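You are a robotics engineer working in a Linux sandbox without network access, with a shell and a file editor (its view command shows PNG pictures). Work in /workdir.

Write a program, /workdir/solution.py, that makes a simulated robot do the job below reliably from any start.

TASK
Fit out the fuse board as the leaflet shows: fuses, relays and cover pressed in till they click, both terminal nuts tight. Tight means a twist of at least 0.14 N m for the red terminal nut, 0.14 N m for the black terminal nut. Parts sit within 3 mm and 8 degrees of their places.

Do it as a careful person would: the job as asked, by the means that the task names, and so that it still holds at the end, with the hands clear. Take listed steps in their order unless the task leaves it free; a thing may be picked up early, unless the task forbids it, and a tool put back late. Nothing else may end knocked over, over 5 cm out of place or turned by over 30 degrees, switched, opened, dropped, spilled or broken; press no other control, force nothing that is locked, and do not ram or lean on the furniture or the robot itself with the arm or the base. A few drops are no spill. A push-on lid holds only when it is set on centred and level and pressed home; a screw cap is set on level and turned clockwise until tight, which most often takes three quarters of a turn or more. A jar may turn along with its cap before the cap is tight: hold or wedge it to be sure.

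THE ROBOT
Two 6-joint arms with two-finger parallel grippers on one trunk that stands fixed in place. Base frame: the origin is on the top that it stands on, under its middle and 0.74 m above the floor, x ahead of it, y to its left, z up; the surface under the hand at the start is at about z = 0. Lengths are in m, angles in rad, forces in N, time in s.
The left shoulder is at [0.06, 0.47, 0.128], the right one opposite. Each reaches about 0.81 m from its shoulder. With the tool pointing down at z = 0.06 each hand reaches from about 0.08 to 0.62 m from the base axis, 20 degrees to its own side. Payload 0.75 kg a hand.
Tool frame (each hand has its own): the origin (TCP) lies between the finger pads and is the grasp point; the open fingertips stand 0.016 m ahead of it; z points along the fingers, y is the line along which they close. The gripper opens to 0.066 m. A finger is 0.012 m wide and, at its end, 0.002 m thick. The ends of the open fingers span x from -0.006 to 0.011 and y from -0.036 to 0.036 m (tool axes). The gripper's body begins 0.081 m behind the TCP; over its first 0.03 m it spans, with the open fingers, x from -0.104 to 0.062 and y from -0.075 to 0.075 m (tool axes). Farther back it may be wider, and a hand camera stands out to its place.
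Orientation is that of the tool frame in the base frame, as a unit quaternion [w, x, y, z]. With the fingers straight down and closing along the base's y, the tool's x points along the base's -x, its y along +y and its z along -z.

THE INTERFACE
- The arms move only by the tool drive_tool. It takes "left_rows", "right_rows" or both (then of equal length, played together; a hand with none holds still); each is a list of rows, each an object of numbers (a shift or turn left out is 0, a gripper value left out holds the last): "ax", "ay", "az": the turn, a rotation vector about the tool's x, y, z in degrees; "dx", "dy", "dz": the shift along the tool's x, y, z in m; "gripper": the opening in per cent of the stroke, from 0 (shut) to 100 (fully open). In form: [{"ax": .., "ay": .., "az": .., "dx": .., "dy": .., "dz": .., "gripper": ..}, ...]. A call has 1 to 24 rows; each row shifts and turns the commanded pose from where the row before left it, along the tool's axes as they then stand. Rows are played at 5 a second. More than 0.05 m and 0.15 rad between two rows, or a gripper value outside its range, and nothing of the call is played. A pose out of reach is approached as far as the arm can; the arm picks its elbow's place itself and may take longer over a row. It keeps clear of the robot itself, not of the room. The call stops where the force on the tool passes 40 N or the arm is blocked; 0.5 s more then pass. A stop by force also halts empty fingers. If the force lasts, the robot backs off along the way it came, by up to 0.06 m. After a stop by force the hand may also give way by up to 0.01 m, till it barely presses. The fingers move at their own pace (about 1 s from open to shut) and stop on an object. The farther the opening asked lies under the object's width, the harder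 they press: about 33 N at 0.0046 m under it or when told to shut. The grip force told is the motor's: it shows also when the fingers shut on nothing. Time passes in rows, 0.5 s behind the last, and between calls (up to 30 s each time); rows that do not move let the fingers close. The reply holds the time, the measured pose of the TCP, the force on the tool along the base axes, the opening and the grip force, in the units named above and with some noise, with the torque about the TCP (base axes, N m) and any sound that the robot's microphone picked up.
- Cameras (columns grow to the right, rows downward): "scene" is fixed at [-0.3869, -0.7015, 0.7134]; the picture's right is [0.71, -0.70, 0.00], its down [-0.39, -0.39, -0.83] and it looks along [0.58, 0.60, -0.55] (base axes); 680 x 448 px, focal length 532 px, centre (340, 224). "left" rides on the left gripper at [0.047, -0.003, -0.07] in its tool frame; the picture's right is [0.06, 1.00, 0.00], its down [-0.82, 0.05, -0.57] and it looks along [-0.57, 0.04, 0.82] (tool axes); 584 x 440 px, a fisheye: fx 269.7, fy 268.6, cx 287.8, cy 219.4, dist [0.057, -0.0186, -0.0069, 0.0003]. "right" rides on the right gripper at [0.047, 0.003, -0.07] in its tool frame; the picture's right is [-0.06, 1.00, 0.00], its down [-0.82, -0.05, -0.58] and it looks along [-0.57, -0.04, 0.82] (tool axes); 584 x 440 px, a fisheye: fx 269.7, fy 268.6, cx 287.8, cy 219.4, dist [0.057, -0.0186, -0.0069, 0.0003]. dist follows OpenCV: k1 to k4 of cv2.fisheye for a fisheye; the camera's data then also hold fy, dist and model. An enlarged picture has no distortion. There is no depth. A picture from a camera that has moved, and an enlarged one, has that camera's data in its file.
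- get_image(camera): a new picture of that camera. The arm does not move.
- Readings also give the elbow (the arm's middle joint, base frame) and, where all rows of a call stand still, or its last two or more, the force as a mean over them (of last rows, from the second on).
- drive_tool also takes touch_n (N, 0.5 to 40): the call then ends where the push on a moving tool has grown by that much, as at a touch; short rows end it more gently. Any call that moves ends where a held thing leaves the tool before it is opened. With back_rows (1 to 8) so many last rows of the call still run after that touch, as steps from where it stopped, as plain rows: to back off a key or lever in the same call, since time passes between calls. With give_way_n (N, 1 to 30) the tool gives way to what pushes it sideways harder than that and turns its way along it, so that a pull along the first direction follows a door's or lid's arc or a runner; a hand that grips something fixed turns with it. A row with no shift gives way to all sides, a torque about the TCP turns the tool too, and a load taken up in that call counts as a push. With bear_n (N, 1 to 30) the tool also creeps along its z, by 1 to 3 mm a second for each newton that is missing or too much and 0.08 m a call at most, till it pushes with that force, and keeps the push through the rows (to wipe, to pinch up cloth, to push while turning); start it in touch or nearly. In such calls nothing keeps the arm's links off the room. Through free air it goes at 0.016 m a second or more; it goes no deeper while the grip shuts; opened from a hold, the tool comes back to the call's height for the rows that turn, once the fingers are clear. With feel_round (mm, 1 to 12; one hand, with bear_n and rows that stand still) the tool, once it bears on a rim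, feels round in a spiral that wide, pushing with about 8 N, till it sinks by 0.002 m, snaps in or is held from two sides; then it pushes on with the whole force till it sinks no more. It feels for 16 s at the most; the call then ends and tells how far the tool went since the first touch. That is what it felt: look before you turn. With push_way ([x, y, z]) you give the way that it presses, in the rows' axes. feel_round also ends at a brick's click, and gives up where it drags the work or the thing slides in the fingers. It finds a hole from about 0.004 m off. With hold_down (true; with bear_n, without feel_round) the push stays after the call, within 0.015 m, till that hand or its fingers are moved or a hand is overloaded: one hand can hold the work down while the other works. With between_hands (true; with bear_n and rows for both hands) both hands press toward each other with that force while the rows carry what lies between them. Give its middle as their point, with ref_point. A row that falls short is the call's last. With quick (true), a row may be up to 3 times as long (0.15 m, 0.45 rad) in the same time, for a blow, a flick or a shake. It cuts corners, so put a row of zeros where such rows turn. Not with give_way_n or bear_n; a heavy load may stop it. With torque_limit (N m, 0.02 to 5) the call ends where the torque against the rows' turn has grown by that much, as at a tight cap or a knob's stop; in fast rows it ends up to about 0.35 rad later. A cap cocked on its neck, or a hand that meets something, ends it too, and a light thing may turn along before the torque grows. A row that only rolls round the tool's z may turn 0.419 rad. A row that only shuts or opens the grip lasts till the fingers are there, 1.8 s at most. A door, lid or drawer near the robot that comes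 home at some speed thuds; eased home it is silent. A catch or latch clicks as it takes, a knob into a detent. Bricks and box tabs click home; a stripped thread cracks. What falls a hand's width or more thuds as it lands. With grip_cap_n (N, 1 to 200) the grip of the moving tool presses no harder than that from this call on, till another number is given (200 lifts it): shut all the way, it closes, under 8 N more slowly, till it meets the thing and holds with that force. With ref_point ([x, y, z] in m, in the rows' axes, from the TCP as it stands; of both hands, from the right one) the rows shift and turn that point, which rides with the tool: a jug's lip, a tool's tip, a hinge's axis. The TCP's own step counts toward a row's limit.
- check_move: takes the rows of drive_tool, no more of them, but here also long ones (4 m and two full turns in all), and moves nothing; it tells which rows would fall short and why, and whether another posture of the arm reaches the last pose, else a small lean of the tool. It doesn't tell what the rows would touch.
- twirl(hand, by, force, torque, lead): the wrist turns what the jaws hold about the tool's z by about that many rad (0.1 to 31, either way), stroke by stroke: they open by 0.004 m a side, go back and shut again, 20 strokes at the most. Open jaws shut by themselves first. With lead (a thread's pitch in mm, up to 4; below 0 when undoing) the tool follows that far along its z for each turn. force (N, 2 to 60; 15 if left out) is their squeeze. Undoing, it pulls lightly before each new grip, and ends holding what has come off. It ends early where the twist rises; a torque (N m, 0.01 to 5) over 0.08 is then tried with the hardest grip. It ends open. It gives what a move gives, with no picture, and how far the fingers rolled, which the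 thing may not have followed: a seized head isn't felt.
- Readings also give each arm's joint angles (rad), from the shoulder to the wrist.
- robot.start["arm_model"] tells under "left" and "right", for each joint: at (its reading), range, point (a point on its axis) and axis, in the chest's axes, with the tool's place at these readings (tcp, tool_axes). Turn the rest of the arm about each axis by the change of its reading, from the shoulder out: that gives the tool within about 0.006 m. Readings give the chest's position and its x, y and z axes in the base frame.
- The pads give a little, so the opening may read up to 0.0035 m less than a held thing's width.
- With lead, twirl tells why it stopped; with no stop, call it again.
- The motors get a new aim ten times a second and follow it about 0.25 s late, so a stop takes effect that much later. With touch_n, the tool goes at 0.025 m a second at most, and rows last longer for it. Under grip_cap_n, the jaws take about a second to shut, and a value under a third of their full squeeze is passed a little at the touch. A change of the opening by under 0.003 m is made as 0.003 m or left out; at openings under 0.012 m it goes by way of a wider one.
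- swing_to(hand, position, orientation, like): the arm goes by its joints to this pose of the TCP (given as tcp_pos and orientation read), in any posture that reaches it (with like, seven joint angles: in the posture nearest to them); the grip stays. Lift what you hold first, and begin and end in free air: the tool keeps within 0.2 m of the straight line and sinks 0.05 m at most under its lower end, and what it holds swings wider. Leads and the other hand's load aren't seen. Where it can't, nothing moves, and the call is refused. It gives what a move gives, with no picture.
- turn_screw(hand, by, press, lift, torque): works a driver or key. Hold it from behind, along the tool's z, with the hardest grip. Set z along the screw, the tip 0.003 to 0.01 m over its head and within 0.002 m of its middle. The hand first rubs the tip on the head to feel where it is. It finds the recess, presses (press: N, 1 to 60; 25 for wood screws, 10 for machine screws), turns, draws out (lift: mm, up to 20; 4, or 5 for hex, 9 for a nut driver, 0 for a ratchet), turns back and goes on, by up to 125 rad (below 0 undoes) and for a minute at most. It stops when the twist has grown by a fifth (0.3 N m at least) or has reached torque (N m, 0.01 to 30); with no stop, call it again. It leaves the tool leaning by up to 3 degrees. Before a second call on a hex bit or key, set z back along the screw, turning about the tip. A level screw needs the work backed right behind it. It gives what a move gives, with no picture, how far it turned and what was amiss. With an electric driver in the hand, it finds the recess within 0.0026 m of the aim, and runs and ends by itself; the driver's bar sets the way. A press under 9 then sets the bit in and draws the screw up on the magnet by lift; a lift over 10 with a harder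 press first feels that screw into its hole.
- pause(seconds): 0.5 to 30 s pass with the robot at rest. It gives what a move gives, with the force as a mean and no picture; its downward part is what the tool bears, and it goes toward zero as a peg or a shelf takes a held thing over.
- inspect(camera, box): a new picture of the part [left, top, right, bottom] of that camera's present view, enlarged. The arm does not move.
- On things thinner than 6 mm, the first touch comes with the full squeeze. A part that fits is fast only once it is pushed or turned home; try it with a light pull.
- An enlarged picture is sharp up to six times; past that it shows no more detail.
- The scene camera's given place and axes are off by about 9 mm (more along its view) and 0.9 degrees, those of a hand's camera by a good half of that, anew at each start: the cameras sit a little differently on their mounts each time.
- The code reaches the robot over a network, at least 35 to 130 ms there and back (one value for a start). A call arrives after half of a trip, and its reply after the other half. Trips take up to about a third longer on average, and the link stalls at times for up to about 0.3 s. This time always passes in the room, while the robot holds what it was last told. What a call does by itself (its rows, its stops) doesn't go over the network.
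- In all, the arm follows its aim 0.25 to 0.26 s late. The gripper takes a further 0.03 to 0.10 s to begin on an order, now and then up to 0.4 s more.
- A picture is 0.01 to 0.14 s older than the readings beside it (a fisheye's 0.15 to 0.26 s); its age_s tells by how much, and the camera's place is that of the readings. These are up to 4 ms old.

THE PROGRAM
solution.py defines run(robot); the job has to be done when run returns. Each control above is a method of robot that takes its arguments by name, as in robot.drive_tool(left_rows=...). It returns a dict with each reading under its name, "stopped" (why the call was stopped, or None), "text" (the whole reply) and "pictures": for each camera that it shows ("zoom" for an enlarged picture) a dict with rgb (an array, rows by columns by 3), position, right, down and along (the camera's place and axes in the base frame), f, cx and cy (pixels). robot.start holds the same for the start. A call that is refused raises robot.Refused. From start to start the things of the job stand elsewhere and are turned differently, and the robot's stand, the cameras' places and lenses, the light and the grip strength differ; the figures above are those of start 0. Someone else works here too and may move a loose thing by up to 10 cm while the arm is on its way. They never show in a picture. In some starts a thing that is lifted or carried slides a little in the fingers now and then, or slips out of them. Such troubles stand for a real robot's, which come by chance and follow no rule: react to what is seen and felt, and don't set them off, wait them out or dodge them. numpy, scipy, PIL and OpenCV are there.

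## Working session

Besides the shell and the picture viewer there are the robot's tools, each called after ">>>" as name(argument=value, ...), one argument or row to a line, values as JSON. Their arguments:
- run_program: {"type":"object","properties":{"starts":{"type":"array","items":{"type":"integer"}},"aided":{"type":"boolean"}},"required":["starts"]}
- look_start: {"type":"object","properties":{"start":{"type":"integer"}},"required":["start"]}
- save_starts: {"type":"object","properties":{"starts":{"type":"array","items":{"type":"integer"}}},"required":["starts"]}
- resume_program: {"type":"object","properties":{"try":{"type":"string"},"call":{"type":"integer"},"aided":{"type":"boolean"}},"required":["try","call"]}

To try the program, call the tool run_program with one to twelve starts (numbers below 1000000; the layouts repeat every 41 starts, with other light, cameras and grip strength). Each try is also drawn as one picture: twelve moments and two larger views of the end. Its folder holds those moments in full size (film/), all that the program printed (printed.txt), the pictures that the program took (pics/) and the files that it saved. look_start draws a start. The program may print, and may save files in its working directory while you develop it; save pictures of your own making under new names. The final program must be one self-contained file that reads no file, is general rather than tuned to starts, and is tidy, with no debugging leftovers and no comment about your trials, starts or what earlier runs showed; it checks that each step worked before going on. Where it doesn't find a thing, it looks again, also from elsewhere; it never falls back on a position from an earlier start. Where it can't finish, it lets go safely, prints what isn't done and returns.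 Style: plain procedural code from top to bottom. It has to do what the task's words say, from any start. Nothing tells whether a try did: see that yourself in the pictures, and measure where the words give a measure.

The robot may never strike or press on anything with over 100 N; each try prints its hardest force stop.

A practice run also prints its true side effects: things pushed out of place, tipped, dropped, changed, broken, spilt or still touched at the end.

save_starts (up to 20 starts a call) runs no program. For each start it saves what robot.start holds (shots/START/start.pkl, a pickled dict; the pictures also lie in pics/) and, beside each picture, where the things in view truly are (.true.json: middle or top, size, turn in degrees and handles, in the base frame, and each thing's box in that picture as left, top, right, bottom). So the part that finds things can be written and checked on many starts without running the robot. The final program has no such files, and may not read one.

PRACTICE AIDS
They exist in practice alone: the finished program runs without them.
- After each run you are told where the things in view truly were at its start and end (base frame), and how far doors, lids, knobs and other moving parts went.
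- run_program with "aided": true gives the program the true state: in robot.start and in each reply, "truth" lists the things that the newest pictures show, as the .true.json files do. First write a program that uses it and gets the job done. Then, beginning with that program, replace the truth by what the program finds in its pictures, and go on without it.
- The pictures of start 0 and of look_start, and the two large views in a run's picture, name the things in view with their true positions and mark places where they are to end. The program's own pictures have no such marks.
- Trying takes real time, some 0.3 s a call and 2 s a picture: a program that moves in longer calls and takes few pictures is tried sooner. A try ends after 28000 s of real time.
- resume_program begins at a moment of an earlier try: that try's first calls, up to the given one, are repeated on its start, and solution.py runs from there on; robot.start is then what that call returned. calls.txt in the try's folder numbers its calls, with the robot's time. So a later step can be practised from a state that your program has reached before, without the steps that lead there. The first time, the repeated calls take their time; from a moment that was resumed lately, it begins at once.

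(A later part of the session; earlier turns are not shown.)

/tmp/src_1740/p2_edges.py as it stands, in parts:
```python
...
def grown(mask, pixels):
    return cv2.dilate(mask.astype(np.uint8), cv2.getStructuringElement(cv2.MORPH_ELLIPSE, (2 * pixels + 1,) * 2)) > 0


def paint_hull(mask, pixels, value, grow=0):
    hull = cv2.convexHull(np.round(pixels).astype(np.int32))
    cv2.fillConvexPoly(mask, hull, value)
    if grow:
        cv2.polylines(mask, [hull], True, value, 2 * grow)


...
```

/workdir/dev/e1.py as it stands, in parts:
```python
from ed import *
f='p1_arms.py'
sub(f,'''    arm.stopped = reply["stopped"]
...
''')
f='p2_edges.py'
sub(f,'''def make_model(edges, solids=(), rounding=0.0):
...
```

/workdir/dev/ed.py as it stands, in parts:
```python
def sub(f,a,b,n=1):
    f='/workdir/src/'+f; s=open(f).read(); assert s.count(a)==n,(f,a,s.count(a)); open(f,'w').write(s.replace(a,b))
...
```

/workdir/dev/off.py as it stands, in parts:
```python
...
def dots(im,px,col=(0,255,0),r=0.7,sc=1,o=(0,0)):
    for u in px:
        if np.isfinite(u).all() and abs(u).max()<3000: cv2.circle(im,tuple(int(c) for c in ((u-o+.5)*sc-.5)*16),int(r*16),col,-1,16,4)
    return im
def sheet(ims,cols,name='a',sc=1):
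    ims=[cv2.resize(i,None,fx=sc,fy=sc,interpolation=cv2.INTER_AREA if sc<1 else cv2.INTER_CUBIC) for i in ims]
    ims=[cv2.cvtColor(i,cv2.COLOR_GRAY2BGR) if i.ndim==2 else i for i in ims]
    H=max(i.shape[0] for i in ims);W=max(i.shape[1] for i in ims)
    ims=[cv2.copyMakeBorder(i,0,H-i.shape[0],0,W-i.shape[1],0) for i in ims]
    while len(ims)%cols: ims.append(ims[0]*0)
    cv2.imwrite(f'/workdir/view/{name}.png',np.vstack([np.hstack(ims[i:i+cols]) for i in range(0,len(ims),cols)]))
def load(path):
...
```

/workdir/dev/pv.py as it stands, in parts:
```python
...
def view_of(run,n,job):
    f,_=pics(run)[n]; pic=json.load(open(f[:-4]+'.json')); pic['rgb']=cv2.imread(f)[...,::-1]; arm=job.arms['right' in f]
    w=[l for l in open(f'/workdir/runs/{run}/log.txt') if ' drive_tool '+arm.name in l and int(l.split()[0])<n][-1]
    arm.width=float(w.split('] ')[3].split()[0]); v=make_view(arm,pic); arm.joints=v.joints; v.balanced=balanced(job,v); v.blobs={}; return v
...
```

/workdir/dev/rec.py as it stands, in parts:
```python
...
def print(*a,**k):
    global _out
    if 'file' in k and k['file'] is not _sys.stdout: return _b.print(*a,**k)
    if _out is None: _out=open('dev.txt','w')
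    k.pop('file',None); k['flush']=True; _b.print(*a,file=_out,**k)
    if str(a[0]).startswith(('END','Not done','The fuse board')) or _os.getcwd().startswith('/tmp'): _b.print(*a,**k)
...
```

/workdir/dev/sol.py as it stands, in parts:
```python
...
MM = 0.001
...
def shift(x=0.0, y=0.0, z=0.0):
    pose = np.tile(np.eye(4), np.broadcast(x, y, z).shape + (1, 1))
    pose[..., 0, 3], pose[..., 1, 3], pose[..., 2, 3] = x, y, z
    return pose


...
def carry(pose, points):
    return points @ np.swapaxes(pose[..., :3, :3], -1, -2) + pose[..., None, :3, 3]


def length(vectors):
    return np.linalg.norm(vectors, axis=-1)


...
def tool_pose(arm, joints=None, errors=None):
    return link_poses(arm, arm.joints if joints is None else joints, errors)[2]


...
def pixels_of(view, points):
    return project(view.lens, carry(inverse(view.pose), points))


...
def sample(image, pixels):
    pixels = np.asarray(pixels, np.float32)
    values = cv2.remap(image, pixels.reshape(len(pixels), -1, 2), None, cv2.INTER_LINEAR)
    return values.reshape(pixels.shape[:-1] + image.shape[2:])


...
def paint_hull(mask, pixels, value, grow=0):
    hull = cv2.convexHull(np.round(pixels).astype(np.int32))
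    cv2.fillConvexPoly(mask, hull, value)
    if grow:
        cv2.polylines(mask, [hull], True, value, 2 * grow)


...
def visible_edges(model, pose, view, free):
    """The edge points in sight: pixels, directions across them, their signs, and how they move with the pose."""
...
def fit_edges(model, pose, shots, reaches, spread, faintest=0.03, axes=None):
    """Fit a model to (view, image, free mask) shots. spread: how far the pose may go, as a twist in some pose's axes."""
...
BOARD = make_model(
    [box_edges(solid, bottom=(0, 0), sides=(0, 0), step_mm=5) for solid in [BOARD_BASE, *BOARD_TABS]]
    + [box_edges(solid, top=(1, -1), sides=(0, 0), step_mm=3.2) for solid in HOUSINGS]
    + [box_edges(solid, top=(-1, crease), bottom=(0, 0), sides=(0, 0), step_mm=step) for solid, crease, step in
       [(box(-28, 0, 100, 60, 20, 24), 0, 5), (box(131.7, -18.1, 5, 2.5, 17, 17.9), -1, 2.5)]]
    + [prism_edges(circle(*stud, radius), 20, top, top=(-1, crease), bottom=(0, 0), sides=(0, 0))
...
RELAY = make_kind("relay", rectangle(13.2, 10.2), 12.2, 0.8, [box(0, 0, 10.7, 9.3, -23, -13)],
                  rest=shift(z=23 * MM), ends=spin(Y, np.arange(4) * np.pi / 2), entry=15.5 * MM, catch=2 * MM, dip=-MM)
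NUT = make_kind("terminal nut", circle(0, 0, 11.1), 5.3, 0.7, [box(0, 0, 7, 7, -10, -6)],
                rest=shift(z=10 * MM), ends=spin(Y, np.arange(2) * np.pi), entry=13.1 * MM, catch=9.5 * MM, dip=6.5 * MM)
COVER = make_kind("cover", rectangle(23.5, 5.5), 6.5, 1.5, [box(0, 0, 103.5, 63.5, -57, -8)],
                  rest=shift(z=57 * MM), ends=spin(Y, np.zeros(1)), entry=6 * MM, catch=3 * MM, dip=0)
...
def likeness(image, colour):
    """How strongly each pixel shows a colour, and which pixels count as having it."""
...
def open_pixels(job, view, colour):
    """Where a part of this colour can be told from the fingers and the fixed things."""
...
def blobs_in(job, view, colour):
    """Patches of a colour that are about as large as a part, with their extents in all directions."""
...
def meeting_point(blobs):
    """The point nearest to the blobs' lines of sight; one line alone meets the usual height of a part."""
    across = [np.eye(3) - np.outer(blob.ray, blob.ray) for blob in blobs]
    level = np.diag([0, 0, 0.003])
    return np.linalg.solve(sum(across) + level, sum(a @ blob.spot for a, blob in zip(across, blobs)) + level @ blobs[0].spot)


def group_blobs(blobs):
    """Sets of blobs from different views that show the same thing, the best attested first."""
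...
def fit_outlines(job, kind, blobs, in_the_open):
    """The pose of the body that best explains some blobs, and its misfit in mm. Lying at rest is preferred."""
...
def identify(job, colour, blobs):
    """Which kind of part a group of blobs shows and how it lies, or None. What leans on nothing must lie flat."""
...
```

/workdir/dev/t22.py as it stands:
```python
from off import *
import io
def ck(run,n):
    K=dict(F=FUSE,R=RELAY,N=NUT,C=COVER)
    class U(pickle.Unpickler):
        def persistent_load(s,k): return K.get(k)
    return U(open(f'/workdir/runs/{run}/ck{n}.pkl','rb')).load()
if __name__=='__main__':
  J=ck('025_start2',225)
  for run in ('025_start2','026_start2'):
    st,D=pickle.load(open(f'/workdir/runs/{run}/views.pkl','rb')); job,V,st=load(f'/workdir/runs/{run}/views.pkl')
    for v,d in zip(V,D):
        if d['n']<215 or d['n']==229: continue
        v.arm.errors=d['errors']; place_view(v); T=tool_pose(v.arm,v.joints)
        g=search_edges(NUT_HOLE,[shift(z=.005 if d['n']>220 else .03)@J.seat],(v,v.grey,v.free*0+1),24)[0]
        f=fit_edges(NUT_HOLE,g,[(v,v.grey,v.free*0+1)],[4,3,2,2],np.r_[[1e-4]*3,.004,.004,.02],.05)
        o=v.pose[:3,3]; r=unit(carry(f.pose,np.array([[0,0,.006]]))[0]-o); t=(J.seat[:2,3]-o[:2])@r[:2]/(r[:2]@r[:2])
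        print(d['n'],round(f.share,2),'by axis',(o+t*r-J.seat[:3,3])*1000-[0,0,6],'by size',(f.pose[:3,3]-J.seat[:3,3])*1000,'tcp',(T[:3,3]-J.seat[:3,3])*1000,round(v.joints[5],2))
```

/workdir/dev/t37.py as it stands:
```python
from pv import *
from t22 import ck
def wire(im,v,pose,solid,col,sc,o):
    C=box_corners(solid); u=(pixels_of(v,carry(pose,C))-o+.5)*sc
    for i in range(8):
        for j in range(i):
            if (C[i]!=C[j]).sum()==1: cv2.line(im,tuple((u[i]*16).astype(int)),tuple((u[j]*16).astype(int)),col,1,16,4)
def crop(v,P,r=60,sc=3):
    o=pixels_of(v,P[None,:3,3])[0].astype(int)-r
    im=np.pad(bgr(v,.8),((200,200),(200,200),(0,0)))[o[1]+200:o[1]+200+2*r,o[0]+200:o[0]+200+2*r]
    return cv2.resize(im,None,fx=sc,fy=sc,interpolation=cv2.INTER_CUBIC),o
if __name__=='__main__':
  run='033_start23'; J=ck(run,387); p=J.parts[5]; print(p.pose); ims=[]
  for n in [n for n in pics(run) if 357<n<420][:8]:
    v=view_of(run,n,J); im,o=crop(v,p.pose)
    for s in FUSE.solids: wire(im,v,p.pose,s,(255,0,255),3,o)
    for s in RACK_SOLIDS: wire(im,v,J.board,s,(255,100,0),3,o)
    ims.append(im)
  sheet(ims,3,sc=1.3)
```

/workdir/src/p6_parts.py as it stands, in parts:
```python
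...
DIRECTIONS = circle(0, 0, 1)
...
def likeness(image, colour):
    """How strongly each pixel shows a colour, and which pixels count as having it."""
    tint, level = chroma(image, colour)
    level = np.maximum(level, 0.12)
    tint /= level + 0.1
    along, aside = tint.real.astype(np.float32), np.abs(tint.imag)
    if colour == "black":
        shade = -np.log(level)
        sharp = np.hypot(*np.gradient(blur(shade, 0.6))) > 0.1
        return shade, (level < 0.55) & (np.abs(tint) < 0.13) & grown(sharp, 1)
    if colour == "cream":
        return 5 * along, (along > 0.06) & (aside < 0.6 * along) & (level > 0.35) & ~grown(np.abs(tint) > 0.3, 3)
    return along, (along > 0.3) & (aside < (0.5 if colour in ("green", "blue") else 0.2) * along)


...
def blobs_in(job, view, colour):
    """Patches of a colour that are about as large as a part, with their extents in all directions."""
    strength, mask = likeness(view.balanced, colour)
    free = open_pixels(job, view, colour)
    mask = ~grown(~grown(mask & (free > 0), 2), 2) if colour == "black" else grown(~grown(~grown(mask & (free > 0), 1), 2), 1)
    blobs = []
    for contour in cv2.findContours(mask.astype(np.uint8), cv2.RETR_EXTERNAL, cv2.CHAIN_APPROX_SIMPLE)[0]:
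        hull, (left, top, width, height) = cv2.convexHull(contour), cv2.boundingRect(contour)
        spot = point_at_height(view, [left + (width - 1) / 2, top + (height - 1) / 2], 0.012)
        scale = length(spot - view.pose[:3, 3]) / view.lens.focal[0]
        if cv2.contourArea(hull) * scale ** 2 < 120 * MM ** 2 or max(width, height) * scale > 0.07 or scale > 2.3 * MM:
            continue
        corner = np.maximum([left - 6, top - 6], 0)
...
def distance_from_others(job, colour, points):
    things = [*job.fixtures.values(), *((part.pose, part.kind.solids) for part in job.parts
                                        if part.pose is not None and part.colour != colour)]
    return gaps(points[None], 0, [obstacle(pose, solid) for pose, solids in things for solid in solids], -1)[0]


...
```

View /workdir/view/a.png

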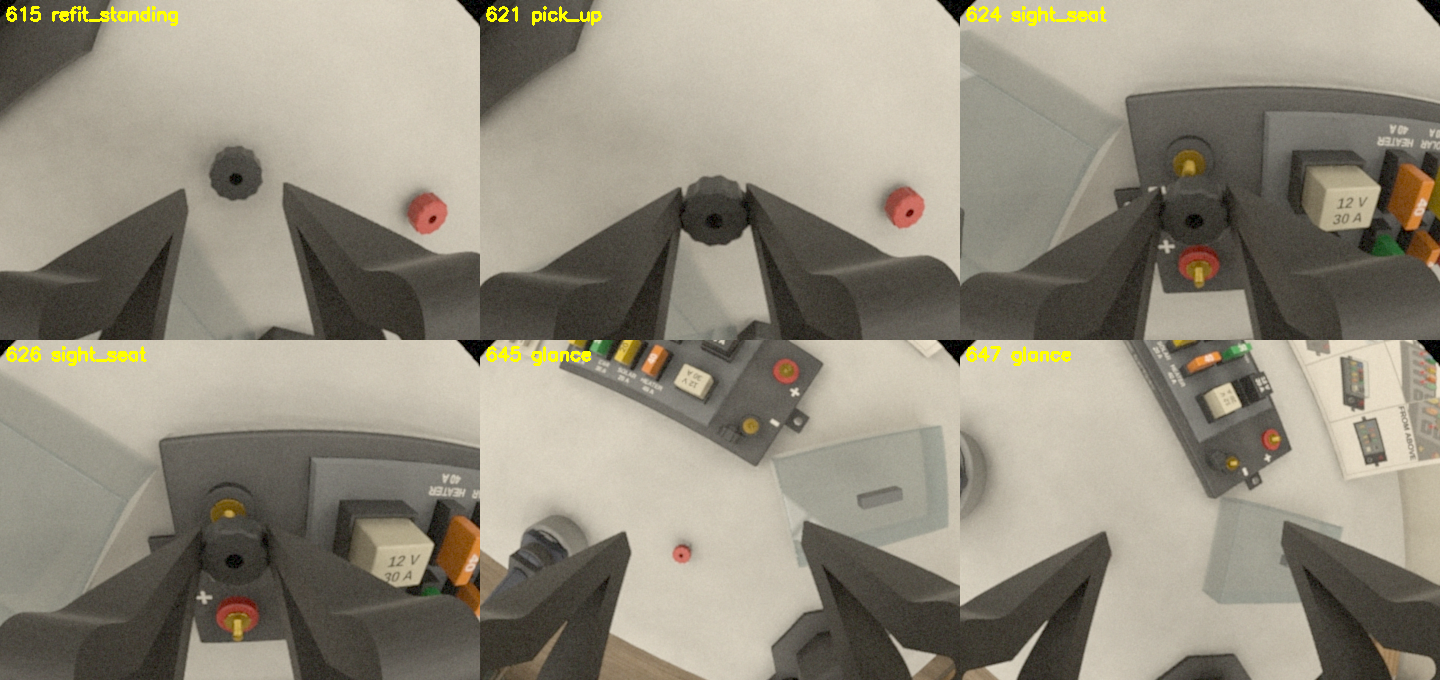

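```bash
cd /workdir/runs; for d in 03[3-8]_*; do [ -f $d/dev.txt ] && awk -v d=$d '/^PART/{n=($4=="terminal")} n&&/board|lined|crept|felt/{print d, substr($0,1,90)}' $d/dev.txt; done | head -120
```

```text
035_start23     board [-0.06 -0.14  0.3 ]
035_start23     lined 549@627 [ 0.    0.08 -0.09  0.21  0.07 16.03] 2 
035_start23     crept 550@629 [ 0.03 -0.14 -0.14  0.79 -0.31  5.52] 2 
035_start29     board [ 0. -0.  0.]
035_start29     lined 160@280 [ 0.1   0.08  0.31 -0.39  1.35 16.34] 3 
035_start29     crept 161@281 [ 0.38 -0.33 -0.09 -0.44  1.3  10.58] 3 
035_start29     felt 162@285 [ 0.77 -0.55 -0.17  1.32 -0.29  3.84] 3 stopped in row 2 (right hand): it
036_start23     board [ 0.6  -0.13  0.29]
036_start23     lined 454@442 [ 0.22 -0.06 -0.02  0.02  0.57 16.11] 3 
036_start23     crept 455@444 [ 0.18  0.07  0.39 -0.07  0.79  6.49] 3 
037_start7     board [0. 0. 0.]
037_start7     lined 743@1093 [ 0.13 -0.07  0.04  0.29  0.33 15.53] 10 
037_start7     crept 744@1095 [-0.22  0.06  0.06 -0.27 -1.13  6.74] 10 
037_start7     board [0. 0. 0.]
037_start7     lined 848@1338 [-0.15  0.15 -0.2   0.17 -0.01 14.39] 10 
037_start7     crept 849@1339 [-0.15  0.04  0.24 -0.29 -1.08  7.07] 10 
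038_start11     board [-0.  0.  0.]
038_start11     lined 590@1067 [ 0.02  0.08  0.13 -0.45  0.04 14.45] 10 
038_start11     crept 591@1068 [ 0.02  0.08  0.02 -0.33  0.03  6.24] 10 
038_start11     board [-0.  0.  0.]
038_start11     lined 681@1271 [ 0.08 -0.06  0.13  0.51 -0.   14.48] 10 
038_start11     crept 682@1273 [-0.06  0.03  0.1  -0.69  0.01  6.67] 10 
038_start15     board [0. 0. 0.]
038_start15     lined 645@996 [ 0.09 -0.18 -0.12  0.16  0.13 14.86] 10 
038_start15     crept 646@997 [-0.02  0.29  0.05  0.62 -0.32  6.6 ] 10 
038_start15     board [-0.19 -0.07  0.58]
038_start15     lined 738@1205 [ 0.16  0.12  0.34  0.12  0.36 15.73] 10 
038_start15     crept 739@1207 [ 0.13 -0.05 -0.21  1.12 -0.04  7.34] 10 
038_start16     board [-0.  0.  0.]
038_start16     lined 740@986 [-0.06 -0.06  0.05 -0.19 -0.24 15.28] 10 
038_start16     crept 741@988 [ 0.17  0.14 -0.09  0.86 -0.17  6.3 ] 10 
038_start16     board [-0.  0.  0.]
038_start16     lined 820@1180 [-0.07  0.15 -0.07 -0.7  -0.19 15.43] 10 
038_start16     crept 821@1181 [-0.06  0.14 -0.09  1.4  -0.11  6.12] 10 
038_start17     board [-0.  0.  0.]
038_start17     lined 629@935 [-0.15 -0.12  0.02 -0.22 -0.57 15.46] 10 
038_start17     crept 630@936 [ 0.92  0.08  0.01 -0.12  2.97 13.18] 10 
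038_start17     felt 632@954 [ 0.88 -0.08  0.11  1.45 11.56  8.67] 10 stopped in row 2 (right hand): t
038_start8     board [0. 0. 0.]
038_start8     lined 744@1006 [ 0.02  0.13  0.03 -0.15  0.86 15.31] 10 
038_start8     crept 745@1007 [-0.04 -0.23  0.21  1.94  0.08  7.2 ] 10 
038_start8     board [0. 0. 0.]
038_start8     lined 842@1233 [ 0.03 -0.12  0.09 -0.06 -0.65 16.08] 10 
038_start8     crept 843@1235 [ 0.28 -0.17  0.11  0.27  1.61  8.27] 10 
```

```bash
cd /workdir/runs; for d in 03[3-8]_*; do [ -f $d/dev.txt ] && awk -v d=$d '/^PART/{n=($4=="relay"||$4=="cover")} n&&/board|lined|crept|felt|pressed/{print d, substr($0,1,70)}' $d/dev.txt; done | head -150
```

```text
037_start7     board [0.53 0.07 0.21]
037_start7     lined 692@997 [ 0.32 -0.1   0.   -0.55  0.23 24.53] 8 
037_start7     crept 693@1000 [-0.09  0.57  0.04 -2.72 -0.34  4.44] 8 
037_start7     felt 694@1009 [-0.48  1.96 -0.35 -0.31 -0.1  -0.75] 9 stopped in r
037_start7     board [-0.69 -1.4   0.18]
037_start7     lined 719@1050 [-0.26 -0.33  0.15  0.65 -0.13 17.09] 9 
037_start7     crept 720@1053 [-0.13 -0.33  0.07 -0.33 -0.14  3.85] 9 
037_start7     felt 721@1063 [-1.61 -1.95  0.02 -0.61 -0.09 -1.05] 10 stopped in 
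037_start7     board [-0.  0.  0.]
037_start7     lined 936@1553 [-0.1   0.22  0.43 -0.38  0.04  8.53] 10 
037_start7     crept 937@1554 [ 0.23 -0.11 -0.27 -0.23 -0.92 -0.43] 10 
037_start7     pressed 941@1559 [ 0.31 -0.35 -0.26 -0.77 -0.71 -1.64] 11 
037_start7 The fuse board is fitted out.
038_start11     board [ 0.69 -0.09 -0.16]
038_start11     lined 519@936 [-0.31 -0.1  -0.19 -0.1  -0.12 17.46] 8 
038_start11     crept 520@938 [ 0.16  0.42  0.19 -1.11  0.36  6.07] 8 
038_start11     felt 521@954 [-0.67  3.28  1.46 -0.62  0.63  0.33] 9 stopped in ro
038_start11     board [-1.31  0.51  0.07]
038_start11     lined 563@1024 [-0.07  0.02 -0.25 -0.2   0.37 17.79] 9 
038_start11     crept 564@1026 [-0.31 -0.32  0.21 -0.22 -0.46  4.29] 9 
038_start11     felt 565@1037 [-1.94 -1.91  0.09 -0.92 -0.12 -0.2 ] 10 stopped in 
038_start11     board [-0.  0.  0.]
038_start11     lined 776@1493 [ 0.55  0.33 -0.08 -0.98  0.89  7.69] 10 
038_start11     crept 777@1494 [-0.18 -0.07 -0.24 -0.08 -1.04  3.4 ] 10 
038_start11     felt 778@1501 [-0.51 -0.39 -0.24  1.31  0.7  -1.9 ] 11 stopped in 
038_start11 The fuse board is fitted out.
038_start15     board [ 0.7  -0.44  0.45]
038_start15     lined 589@901 [ 0.25 -0.12  0.22  0.17 -2.43 19.38] 8 
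038_start15     crept 590@903 [-0.28 -0.37  0.02  0.76 -0.64  3.68] 8 
038_start15     felt 591@910 [-0.5  -0.43 -0.27  1.02 -0.97  0.97] 9 stopped in ro
038_start15     board [0.48 0.08 0.8 ]
038_start15     lined 618@957 [ 0.06  0.07 -0.12  0.21  0.1  17.63] 9 
038_start15     crept 619@960 [ 0.03  0.21 -0.11  0.03 -0.5   3.65] 9 
038_start15     felt 620@968 [-0.18  0.36 -1.07 -0.09 -0.46 -1.8 ] 10 stopped in r
038_start15     board [0. 0. 0.]
038_start15     lined 826@1425 [ 0.4   0.51  0.34 -0.65  0.53  8.78] 10 
038_start15     crept 827@1427 [-0.18  0.13 -0.26 -1.01 -1.39  0.01] 10 
038_start15     pressed 831@1431 [-0.1   0.21 -0.26 -1.02 -0.97 -1.28] 11 
038_start15 The fuse board is fitted out.
038_start16     board [0.79 0.84 0.75]
038_start16     lined 672@862 [ 0.52  0.57 -0.06 -1.58  1.01 16.68] 8 
038_start16     crept 673@864 [-0.06  0.19 -0.51 -1.33 -0.69  5.15] 8 
038_start16     felt 674@876 [-1.25 -1.22 -0.58 -1.38 -0.28 -1.01] 9 stopped in ro
038_start16     board [ 0.27 -0.93  0.94]
038_start16     lined 716@942 [-0.01 -0.05 -0.27  0.16  0.77 18.87] 9 
038_start16     crept 717@945 [-0.19 -0.04 -0.06 -0.9  -0.23  4.06] 9 
038_start16     felt 718@954 [ 0.77 -2.32 -0.35 -1.   -0.24 -1.54] 10 stopped in r
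038_start16     board [0. 0. 0.]
038_start16     lined 908@1388 [ 0.1   0.13 -0.24  0.06 -0.73  9.38] 10 
038_start16     crept 909@1389 [-0.18 -0.1  -0.15 -0.93 -1.43  0.22] 10 
038_start16     pressed 913@1394 [-0.35 -0.41 -0.17 -0.56 -1.79 -0.91] 11 
038_start16 The fuse board is fitted out.
038_start17     board [-0.82  0.07 -0.18]
038_start17     lined 551@805 [ 0.1   0.07 -0.2  -0.99 -0.1  15.09] 8 
038_start17     crept 552@807 [ 0.06 -0.25  0.1   0.08  1.28  5.24] 8 
038_start17     felt 553@816 [ 0.49 -1.7   0.73  0.22  1.53 -0.03] 9 stopped in ro
038_start17     board [ 2.01 -1.53  0.  ]
038_start17     lined 576@851 [-0.06  0.14  0.03 -0.31 -0.6  17.35] 9 
038_start17     crept 577@853 [ 0.01 -0.08 -0.03  1.11  0.17  4.  ] 9 
038_start17     felt 579@872 [-1.42 -1.6   0.68  0.39  1.76 -0.57] 10 stopped in r
038_start8     board [ 0.4  -0.98  0.8 ]
038_start8     lined 611@832 [ 0.02  0.2  -0.1  -0.51  0.49 17.3 ] 8 
038_start8     crept 612@834 [ 0.08 -0.88  0.09  2.86  1.13  6.36] 8 
038_start8     felt 613@849 [ 0.47 -2.37  1.37  1.11 -1.13 -0.33] 9 stopped in ro
038_start8     board [0. 0. 0.]
038_start8     lined 714@964 [ 0.28 -0.07  0.41 -0.51 -0.48 18.91] 9 
038_start8     crept 715@966 [-0.36 -0.42 -0.53  1.35 -1.25  4.3 ] 9 
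038_start8     felt 716@975 [-1.33 -0.6  -1.65  1.54 -0.71 -0.06] 10 stopped in r
038_start8     board [0. 0. 0.]
038_start8     lined 924@1445 [ 0.1  -0.01  0.01  0.14 -0.01  8.06] 10 
038_start8     crept 925@1447 [-0.14 -0.42  0.02  1.16 -0.44  1.64] 10 
038_start8     pressed 929@1451 [-0.3  -0.75  0.2   3.15 -0.17 -1.88] 11 
038_start8 The fuse board is fitted out.
038_start9     board [ 0.6  -0.08 -1.35]
038_start9     lined 584@1144 [-0.23 -0.31 -0.08 -0.2   0.75 18.93] 8 
038_start9     crept 585@1147 [ 0.38  0.4  -0.05  0.15  0.03  5.97] 8 
038_start9     felt 586@1161 [-1.67  3.76 -0.01 -0.05  0.67  0.99] 9 stopped in r
```

```bash
cd /workdir/dev; cat > t52.py <<'E'
from t37 import *
import re
def nutviews():
    for run in ['037_start7','038_start8','038_start11','038_start15','038_start16','038_start17']:
        st,D=pickle.load(open(f'/workdir/runs/{run}/views.pkl','rb')); cks=sorted(int(f.split('ck')[-1][:-4]) for f in glob.glob(f'/workdir/runs/{run}/ck*.pkl'))
        for d in D:
            if d['tag']=='sight_seat' and d['held'][1] in('terminal nut',):
                J=ck(run,max(c for c in cks if c<d['n'])); arm=J.arms[d['arm']=='right']; arm.errors=d['errors']
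                arm.held=[p for p in J.parts if (p.colour,p.kind.name)==d['held']][0]; arm.in_hand=d['in_hand']
                yield run,d,J,view_of(run,d['n'],J)
if __name__=='__main__':
  ims=[]
  for run,d,J,v in nutviews():
    free=v.free.copy()
    for part in J.parts:
        if part.pose is not None and part.kind is not COVER:
            pose = tool_pose(v.arm, v.joints) @ v.arm.in_hand if part is v.arm.held else part.pose
            paint_hull(free, pixels_of(v, carry(pose, part.kind.skin)), 0, 2)
    e=visible_edges(BOARD,J.board,v,free)
    f=fit_edges(BOARD,J.board,[(v,v.grey,free)],[6,5,4,3,2,2,1.5],np.r_[[.004]*3,.003,.003,.001])
    s=shift(*np.array(v.arm.held.seat)*MM)
    print(run,d['n'],len(e.pixels),f.matched,round(f.share,2),((f.pose@s)-(J.board@s))[:3,3]*1000)
    im=bgr(v); dots(im,e.pixels,(0,0,255)); dots(im,visible_edges(BOARD,f.pose,v,free).pixels); ims.append(im[:340,52:532])
  sheet(ims[1::2],3)
E
python3 t52.py
```

```text
038_start8 739 87 76 0.9 [-0.17  0.44  1.38]
038_start8 741 76 64 0.86 [-0.03  0.75  1.14]
038_start8 839 125 116 0.92 [1.2  1.97 0.41]
038_start8 841 116 106 0.9 [1.45 1.68 0.45]
038_start11 584 146 133 0.9 [ 0.99 -1.35 -0.22]
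038_start11 586 119 107 0.87 [ 1.43 -1.57 -0.52]
038_start11 677 52 46 0.82 [ 1.75 -1.44  0.48]
038_start11 679 42 39 0.93 [ 0.57 -1.67  0.49]
038_start15 639 66 56 0.85 [0.55 0.01 0.22]
038_start15 641 56 48 0.86 [0.6  0.87 0.38]
038_start15 735 150 125 0.83 [-0.16  0.44  0.54]
038_start15 737 150 121 0.82 [-0.15 -0.03  0.57]
038_start16 736 90 76 0.88 [ 0.3  -0.19  0.76]
038_start16 738 82 68 0.88 [ 0.36 -0.    0.71]
038_start16 817 147 121 0.85 [ 0.71 -0.46  0.87]
038_start16 819 113 95 0.83 [ 1.11 -0.19  0.57]
038_start17 624 114 94 0.78 [-0.31 -1.94  0.31]
038_start17 626 114 83 0.76 [-0.18 -2.26  0.31]
```

View /workdir/view/a.png

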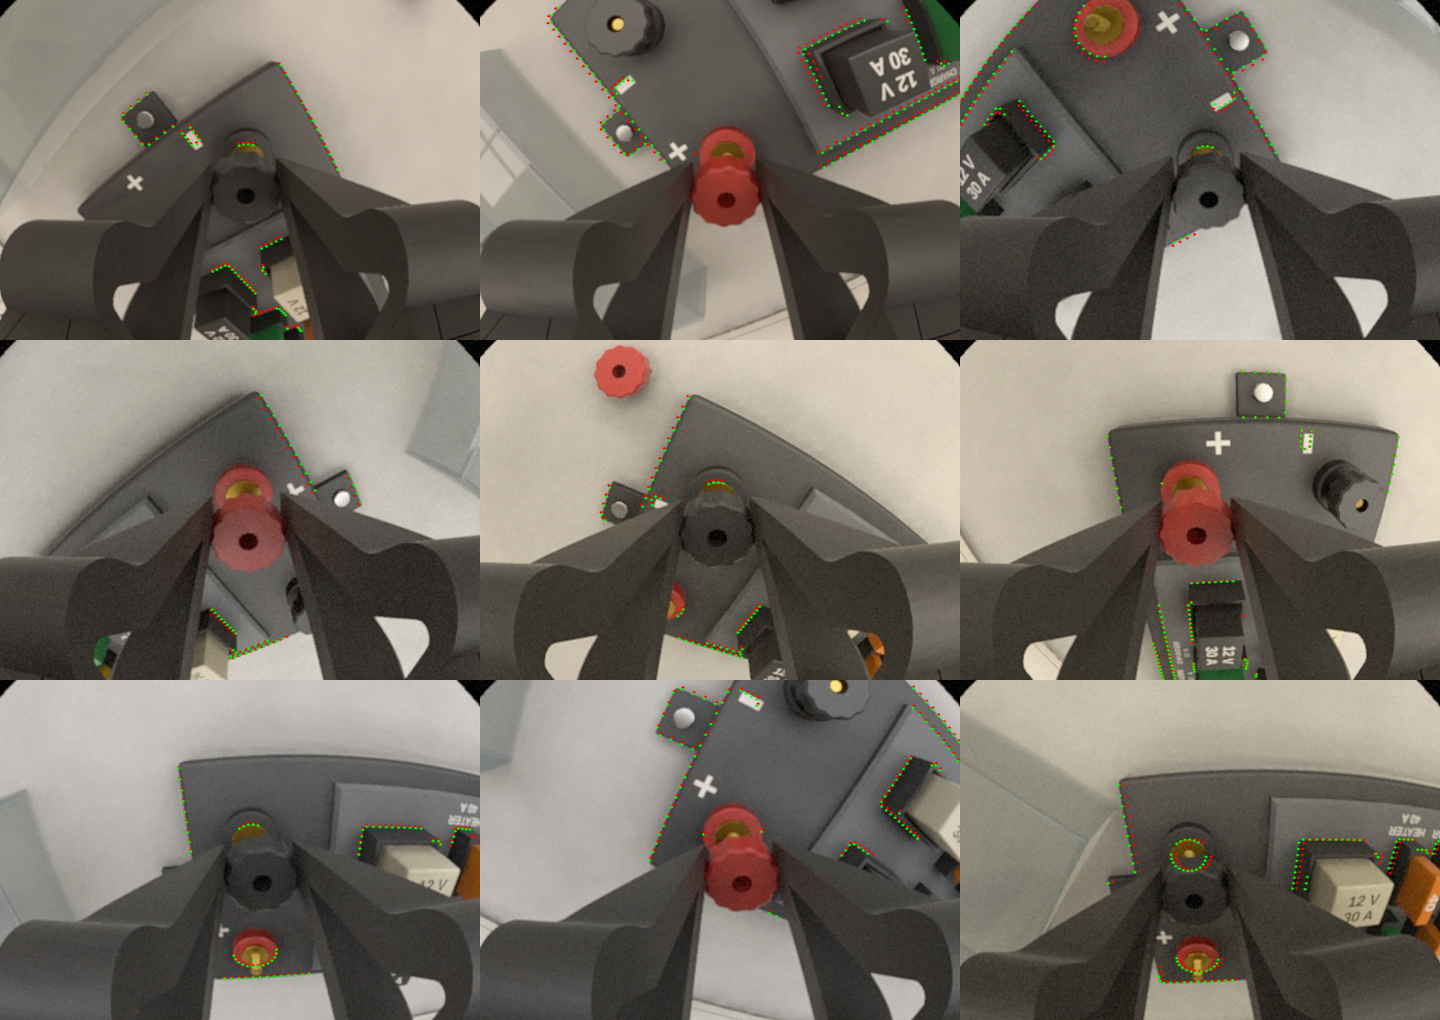

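```bash
cd /workdir/dev; cat > t53.py <<'E'
from t37 import *
run='038_start9'; J=ck(run,588); ims=[]; P=shift(.423,.211,.023); J.robot=None
st,D=pickle.load(open(f'/workdir/runs/{run}/views.pkl','rb'))
print(J.board_place, J.fixtures['leaflet'][0][:3,3]); B=[]
for d in D:
    if d['tag']=='glance' and (d['n']<112 or 588<d['n']<670):
        J.arms[d['arm']=='right'].errors=d['errors']; v=view_of(run,d['n'],J); u=pixels_of(v,P[None,:3,3])
        if sample(v.free,u)[0]>.5 and length(v.pose[:3,3]-P[:3,3])<.45:
            b=[b for b in blobs_in(J,v,'black') if length(np.cross(b.ray,P[:3,3]-b.spot))<.02]; B+=b
            print(d['n'],len(b))
            im,o=crop(v,P,40,3); fr=open_pixels(J,v,'black'); m=likeness(v.balanced,'black')[1]
            v2=Record(**{**vars(v),'rgb':np.dstack([fr*120,m*255,0*m]).astype(np.float32)}); ims+=[im,crop(v2,P,40,3)[0]]
sheet(ims[:24],6)
print([len(g) for g in group_blobs(B)])
for g in group_blobs(B): print(meeting_point(g),[fit_outlines(J,k,g,False)[1] for k in (RELAY,NUT)])
E
python3 t53.py
```

```text
[ 0.36 -0.1  -1.57] [ 0.56 -0.08  0.  ]
3 0
19 0
23 1
50 1
58 0
103 0
598 1
612 1
632 0
642 0
658 0
[3]
[0.42 0.21 0.02] [np.float64(3.8285378759946354), np.float64(6.283336154275479)]
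```

View /workdir/view/a.png

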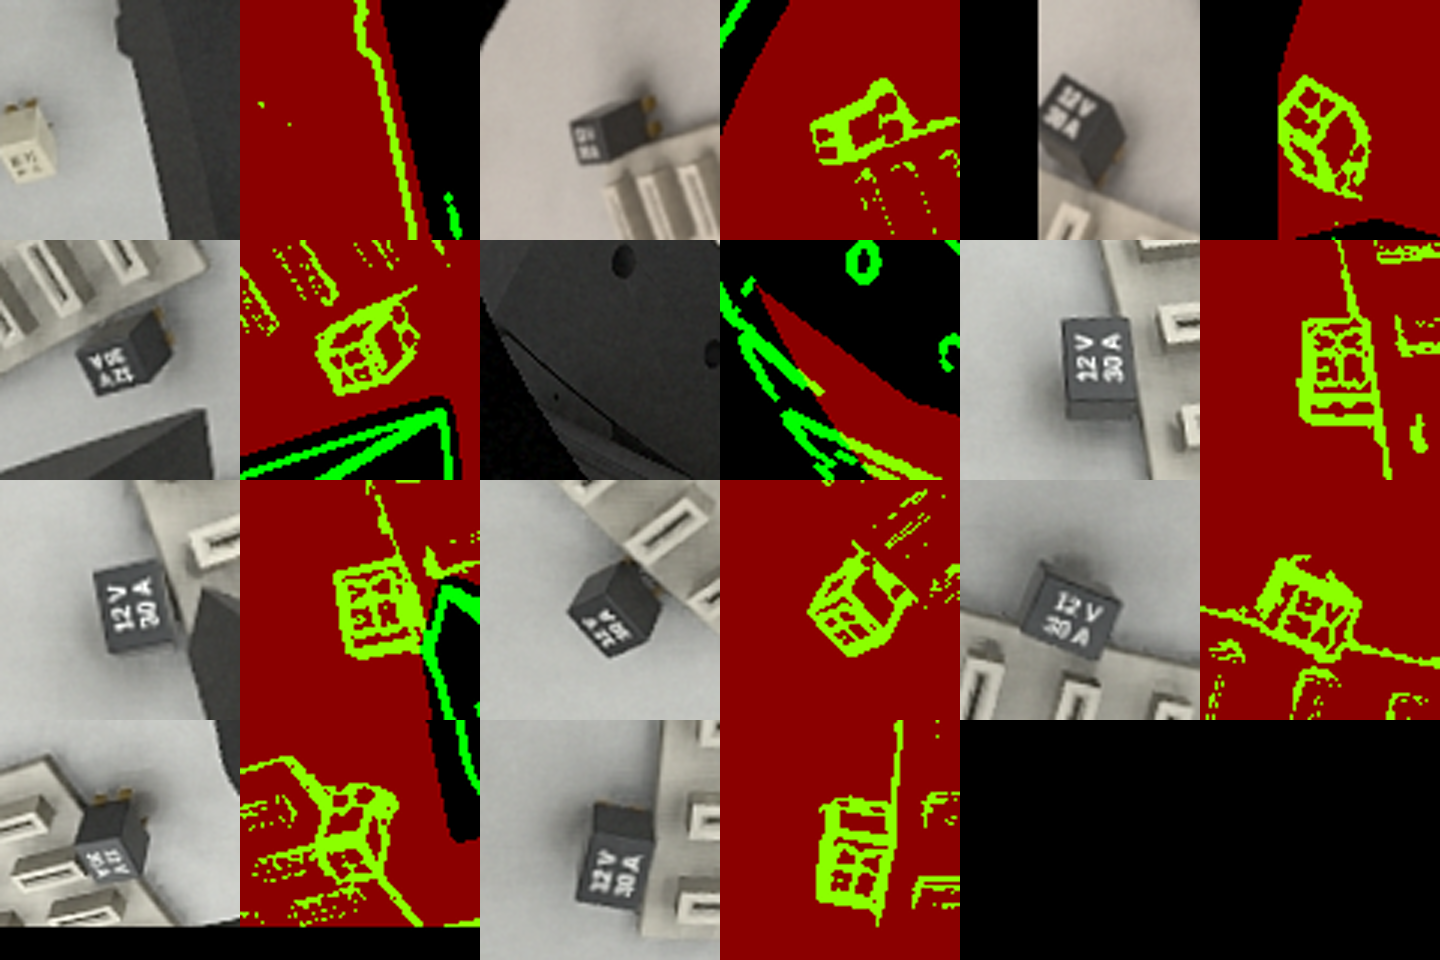

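```bash
cd /workdir/dev; cat truth.py; cat ed.py; ls ../runs | tr '\n' ' '; ls ../shots | tr '\n' ' '; cat > t54.py <<'E'
"""black parts in the first look round of recorded runs"""
from t37 import *
import truth
def first_views(run):
    st,D=pickle.load(open(f'/workdir/runs/{run}/views.pkl','rb')); cks=sorted(int(f.split('ck')[-1][:-4]) for f in glob.glob(f'/workdir/runs/{run}/ck*.pkl'))
    J=ck(run,cks[0]); return J,[view_of(run,d['n'],J) for d in D if d['n']<=cks[0] and d['tag']=='glance']
if __name__=='__main__':
  for run in sys.argv[1:]:
    J,V=first_views(run); s=int(run.split('start')[1]); B=[b for v in V for b in blobs_in(J,v,'black')]
    T=[(p.kind.name,p.pose) for p in J.parts if p.colour=='black']
    for p in J.parts: p.flat=True
    out=[]
    for g in group_blobs(B):
        f=identify(J,'black',g); out.append((len(g),f and f.kind.name[:5],f and round(f.misfit,2),(meeting_point(g)*1000).round().astype(int).tolist()))
    print(run,len(V),len(B),out,flush=True)
E
timeout 500 python3 t54.py 037_start{1,6,7} 038_start{8,9,11,15,16,17} 033_start{23,29,36,37} 2>&1 | tail -20
```

```text
import json
def things(s):
    seen=[]
    for c in ['scene','left','right']:
        for t in json.load(open(f'/workdir/shots/{s}/pics/000_{c}.true.json'))['things']:
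            if not any(u['centre']==t['centre'] for u in seen): seen.append(t)
    return seen
def sub(f,a,b,n=1):
    f='/workdir/src/'+f; s=open(f).read(); assert s.count(a)==n,(f,a,s.count(a)); open(f,'w').write(s.replace(a,b))
def func(f,name,new):
    """replace top-level def name (up to the next top-level statement)"""
    import re
    f='/workdir/src/'+f; s=open(f).read(); m=re.search(r'^def %s\(.*?(?=^\S|\Z)'%name,s,re.S|re.M); assert m,(f,name)
    tail='\n\n\n' if m.end()<len(s) else '\n'
    open(f,'w').write(s[:m.start()]+(new.strip('\n')+tail if new.strip() else '')+s[m.end():])
def app(f,t): open('/workdir/src/'+f,'a').write(t)
002_start1 004_start0 005_start0 006_start0 007_start0 007_start3 008_start0 008_start3 009_start0 010_start0 011_start0 012_start0 013_start0 014_start0 014_start12 014_start14 014_start2 014_start29 014_start5 015_start2 015_start3 016_start2 017_start2 018_start2 019_start2 020_start2 021_start2 022_start2 023_start2 023_start3 024_start3 025_start2 026_start2 027_start3 028_start3 029_start3 029_start5 030_start10 030_start13 030_start3 030_start4 031_start3 032_start3 033_start23 033_start35 033_start4 033_start7 034_start23 034_start36 034_start37 035_start14 035_start23 035_start29 036_start14 036_start23 037_start1 037_start6 037_start7 038_start11 038_start15 038_start16 038_start17 038_start8 038_start9 0 1 10 11 12 13 14 15 16 17 18 19 2 20 21 22 23 24 25 26 27 28 29 3 30 31 32 33 34 35 36 37 38 39 4 5 6 7 8 9 037_start1 10 30 [(6, 'termi', np.float64(0.91), [484, -217, 6]), (4, None, None, [281, 259, 6]), (4, 'relay', np.float64(1.57), [194, 162, 18]), (2, None, None, [320, 328, 12]), (2, None, None, [378, 297, 9]), (2, None, None, [319, 297, 8]), (2, None, None, [379, 257, 16]), (2, None, None, [381, 207, 4]), (2, None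, None, [485, -407, 28])]
037_start6 30 58 [(8, None, None, [276, -385, 55]), (8, 'relay', np.float64(1.94), [147, 84, 17]), (7, 'termi', np.float64(0.83), [54, -72, 5]), (4, None, None, [224, 129, 5]), (3, None, None, [222, 224, 14]), (3, None, None, [134, -9, 2]), (2, None, None, [215, 184, 24]), (2, None, None, [245, 71, 50]), (2, None, None, [279, 234, 4])]
037_start7 14 31 [(9, 'termi', np.float64(1.64), [133, -67, 5]), (7, None, None, [297, -351, 54]), (3, 'relay', np.float64(1.87), [109, 9, 13])]
038_start8 10 15 [(4, None, None, [370, -343, 55]), (2, 'relay', np.float64(1.54), [85, 129, 15]), (2, 'termi', np.float64(1.35), [210, -488, 9])]
038_start9 36 103 [(9, 'termi', np.float64(0.67), [230, -434, 7]), (9, None, None, [318, 168, 10]), (8, None, None, [378, 166, 9]), (8, None, None, [407, -383, 53]), (7, None, None, [376, 129, 7]), (7, None, None, [378, 204, 9]), (6, None, None, [317, 236, 7]), (6, None, None, [318, 201, 7]), (6, None, None, [420, 214, 17]), (6, None, None, [319, 134, 11]), (4, None, None, [380, 235, 7]), (2, None, None, [306, 95, 14]), (2, 'termi', np.float64(1.83), [113, -613, 2]), (2, None, None, [364, 126, 8]), (2, None, None, [420, 206, -6]), (2, None, None, [494, 213, 12])]
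038_start11 18 41 [(10, 'termi', np.float64(1.52), [196, -175, 7]), (6, 'relay', np.float64(1.4), [480, 143, 19]), (3, None, None, [233, 185, -2]), (2, None, None, [355, 84, 50]), (2, None, None, [378, 163, 12]), (2, None, None, [341, -406, 39])]
038_start15 21 39 [(7, 'relay', np.float64(1.62), [109, 18, 17]), (6, 'termi', np.float64(0.7), [213, -346, 9]), (4, None, None, [441, -427, 45]), (2, None, None, [299, 109, 30]), (2, None, None, [131, -20, 39])]
038_start16 18 50 [(10, 'termi', np.float64(0.7), [268, -85, 8]), (7, 'relay', np.float64(1.78), [451, 372, 15]), (5, None, None, [355, -345, 54]), (4, None, None, [386, 256, 10]), (3, None, None, [321, 203, 4]), (3, None, None, [327, 300, 4]), (2, None, None, [388, 336, 4]), (2, None, None, [393, 183, 34]), (2, None, None, [328, 253, 15]), (2, None, None, [-65, -417, 3])]
038_start17 12 29 [(8, 'relay', np.float64(1.11), [174, -29, 16]), (3, 'termi', np.float64(1.46), [123, -283, 5]), (3, None, None, [379, 219, -8]), (3, None, None, [287, -320, 52]), (2, None, None, [168, 458, 7]), (2, None, None, [276, 297, -4]), (2, None, None, [349, 120, -2])]
Traceback (most recent call last):
  File "/workdir/dev/t54.py", line 9, in <module>
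    J,V=first_views(run); s=int(run.split('start')[1]); B=[b for v in V for b in blobs_in(J,v,'black')]
        ~~~~~~~~~~~^^^^^
  File "/workdir/dev/t54.py", line 5, in first_views
    st,D=pickle.load(open(f'/workdir/runs/{run}/views.pkl','rb')); cks=sorted(int(f.split('ck')[-1][:-4]) for f in glob.glob(f'/workdir/runs/{run}/ck*.pkl'))
                     ~~~~^^^^^^^^^^^^^^^^^^^^^^^^^^^^^^^^^^^^^^^
FileNotFoundError: [Errno 2] No such file or directory: '/workdir/runs/033_start23/views.pkl'
```

```bash
cd /workdir/dev; python3 - <<'E'
from ed import *
sub('p2_edges.py' if 0 else 'p1_arms.py','''def paint_hull(''','''def closed(mask, pixels):
    return ~grown(~grown(mask, pixels), pixels)


def paint_hull(''')
sub('p6_parts.py','''        return shade, (level < 0.55) & (np.abs(tint) < 0.13) & grown(sharp, 1)''','''        bulk = grown(~grown(~closed(level < 0.55, 2), 3), 4)
        return shade, (level < 0.55) & (np.abs(tint) < 0.13) & grown(sharp, 1) & bulk''')
sub('p6_parts.py','''mask = ~grown(~grown(mask & (free > 0), 2), 2) if colour == "black" else grown(~grown(~grown(mask & (free > 0), 1), 2), 1)''','''mask = closed(mask & (free > 0), 2) if colour == "black" else grown(~grown(~grown(mask & (free > 0), 1), 2), 1)''')
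E
sed -i 's/return ~grown(~grown(mask, pixels), pixels)/return ~grown(~grown(mask, pixels), pixels)/' ../src/p1_arms.py
python3 build.py lib
cat > t54.py <<'E'
"""black parts in the first look round of recorded runs"""
from t37 import *
import truth
def first_views(run):
    st,D=pickle.load(open(f'/workdir/runs/{run}/views.pkl','rb')); cks=sorted(int(f.split('ck')[-1][:-4]) for f in glob.glob(f'/workdir/runs/{run}/ck*.pkl'))
    J=ck(run,cks[0]); return J,[view_of(run,d['n'],J) for d in D if d['n']<=cks[0] and d['tag']=='glance'][:18]
if __name__=='__main__':
  ims=[]
  for run in sys.argv[1:]:
    J,V=first_views(run); s=int(run.split('start')[1]); B=[b for v in V for b in blobs_in(J,v,'black')]
    out=[]
    for g in group_blobs(B):
        p=meeting_point(g); o=distance_from_others(J,'black',p[None])>.026
        out.append((len(g),[round(float(fit_outlines(J,k,g,o)[1]),1) for k in (RELAY,NUT)],(p*1000).round().astype(int).tolist()))
        if out[-1][1][0]<out[-1][1][1] and 10<p[2]*1000<25 and len(g)>1:
            for b in g[:4]:
                im,oo=crop(b.view,shift(*p),30,4)
                for d,e,w in zip(DIRECTIONS,b.extents,b.whole):
                    c=(d*(e-d@oo)+.5)*4; t=d[::-1]*[1,-1]*600
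                    if w: cv2.line(im,tuple((c+t).astype(int)),tuple((c-t).astype(int)),(0,255,0),1)
                ims.append(im)
    print(run,len(V),len(B),*out,flush=True)
  sheet(ims,6)
E
timeout 500 python3 t54.py 037_start{1,6,7} 038_start{8,9,11,15,16,17} 2>&1 | tail -20
```

```text
037_start1 10 30 (6, [4.5, 0.9], [484, -217, 6]) (4, [4.5, 2.8], [281, 259, 6]) (4, [1.6, 6.2], [194, 162, 18]) (2, [4.0, 2.5], [320, 328, 12]) (2, [6.9, 2.9], [378, 297, 9]) (2, [3.5, 4.0], [319, 297, 8]) (2, [3.7, 2.6], [379, 257, 16]) (2, [3.8, 2.7], [381, 207, 4]) (2, [4.8, 6.7], [485, -407, 28])
037_start6 18 41 (7, [2.2, 6.0], [146, 85, 16]) (6, [4.2, 5.9], [276, -384, 55]) (4, [4.2, 0.9], [55, -71, 8]) (4, [5.4, 3.2], [224, 129, 5]) (3, [5.0, 2.5], [134, -9, 2]) (2, [4.4, 2.9], [223, 218, 20]) (2, [3.9, 4.0], [245, 71, 50]) (2, [5.4, 3.6], [279, 234, 4])
037_start7 14 31 (9, [4.0, 1.6], [133, -67, 5]) (7, [4.5, 6.5], [297, -351, 54]) (3, [1.9, 4.5], [109, 9, 13])
038_start8 10 15 (4, [4.9, 8.2], [370, -343, 55]) (2, [1.5, 7.2], [85, 129, 15]) (2, [4.2, 1.4], [210, -488, 9])
038_start9 18 67 (7, [5.1, 3.4], [319, 168, 10]) (6, [4.8, 0.8], [230, -434, 8]) (6, [4.4, 3.8], [379, 166, 8]) (5, [3.5, 5.2], [318, 115, -6]) (5, [4.3, 3.6], [315, 210, 18]) (5, [5.4, 3.9], [374, 130, 8]) (5, [4.4, 6.9], [418, 212, 15]) (4, [4.4, 6.4], [407, -383, 56]) (4, [4.7, 3.4], [379, 205, 9]) (3, [4.9, 3.2], [382, 234, 6]) (3, [3.3, 4.1], [317, 235, 5]) (2, [5.0, 3.1], [299, 154, 35]) (2, [5.3, 5.5], [368, 120, 2])
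038_start11 18 41 (10, [4.2, 1.5], [196, -175, 7]) (6, [1.4, 7.1], [480, 143, 19]) (3, [6.1, 2.7], [233, 185, -2]) (2, [4.4, 4.8], [355, 84, 50]) (2, [3.9, 2.6], [378, 163, 12]) (2, [3.7, 4.2], [341, -406, 39])
038_start15 18 30 (6, [4.7, 0.7], [213, -346, 9]) (6, [1.7, 6.0], [109, 19, 17]) (4, [4.3, 6.0], [441, -427, 45]) (2, [4.7, 5.3], [299, 109, 30]) (2, [4.8, 3.3], [131, -20, 39])
038_start16 18 50 (10, [4.1, 0.7], [268, -85, 8]) (7, [1.8, 5.8], [451, 372, 15]) (5, [4.2, 5.8], [355, -345, 54]) (4, [3.8, 3.6], [386, 256, 10]) (3, [4.2, 5.2], [321, 203, 4]) (3, [4.8, 3.0], [327, 300, 4]) (2, [4.3, 2.6], [388, 336, 4]) (2, [3.1, 3.4], [393, 183, 34]) (2, [3.2, 4.2], [328, 253, 15]) (2, [4.3, 2.8], [-65, -417, 3])
038_start17 12 29 (8, [1.1, 4.8], [174, -29, 16]) (3, [3.9, 1.5], [123, -283, 5]) (3, [3.5, 3.3], [379, 219, -8]) (3, [4.4, 6.3], [287, -320, 52]) (2, [2.3, 6.3], [168, 458, 7]) (2, [4.4, 5.0], [276, 297, -4]) (2, [3.0, 3.1], [349, 120, -2])Traceback (most recent call last):
  File "<stdin>", line 2, in <module>
  File "/workdir/dev/ed.py", line 2, in sub
    f='/workdir/src/'+f; s=open(f).read(); assert s.count(a)==n,(f,a,s.count(a)); open(f,'w').write(s.replace(a,b))
                                                  ^^^^^^^^^^^^^
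AssertionError: ('/workdir/src/p1_arms.py', 'def paint_hull(', 0)
```

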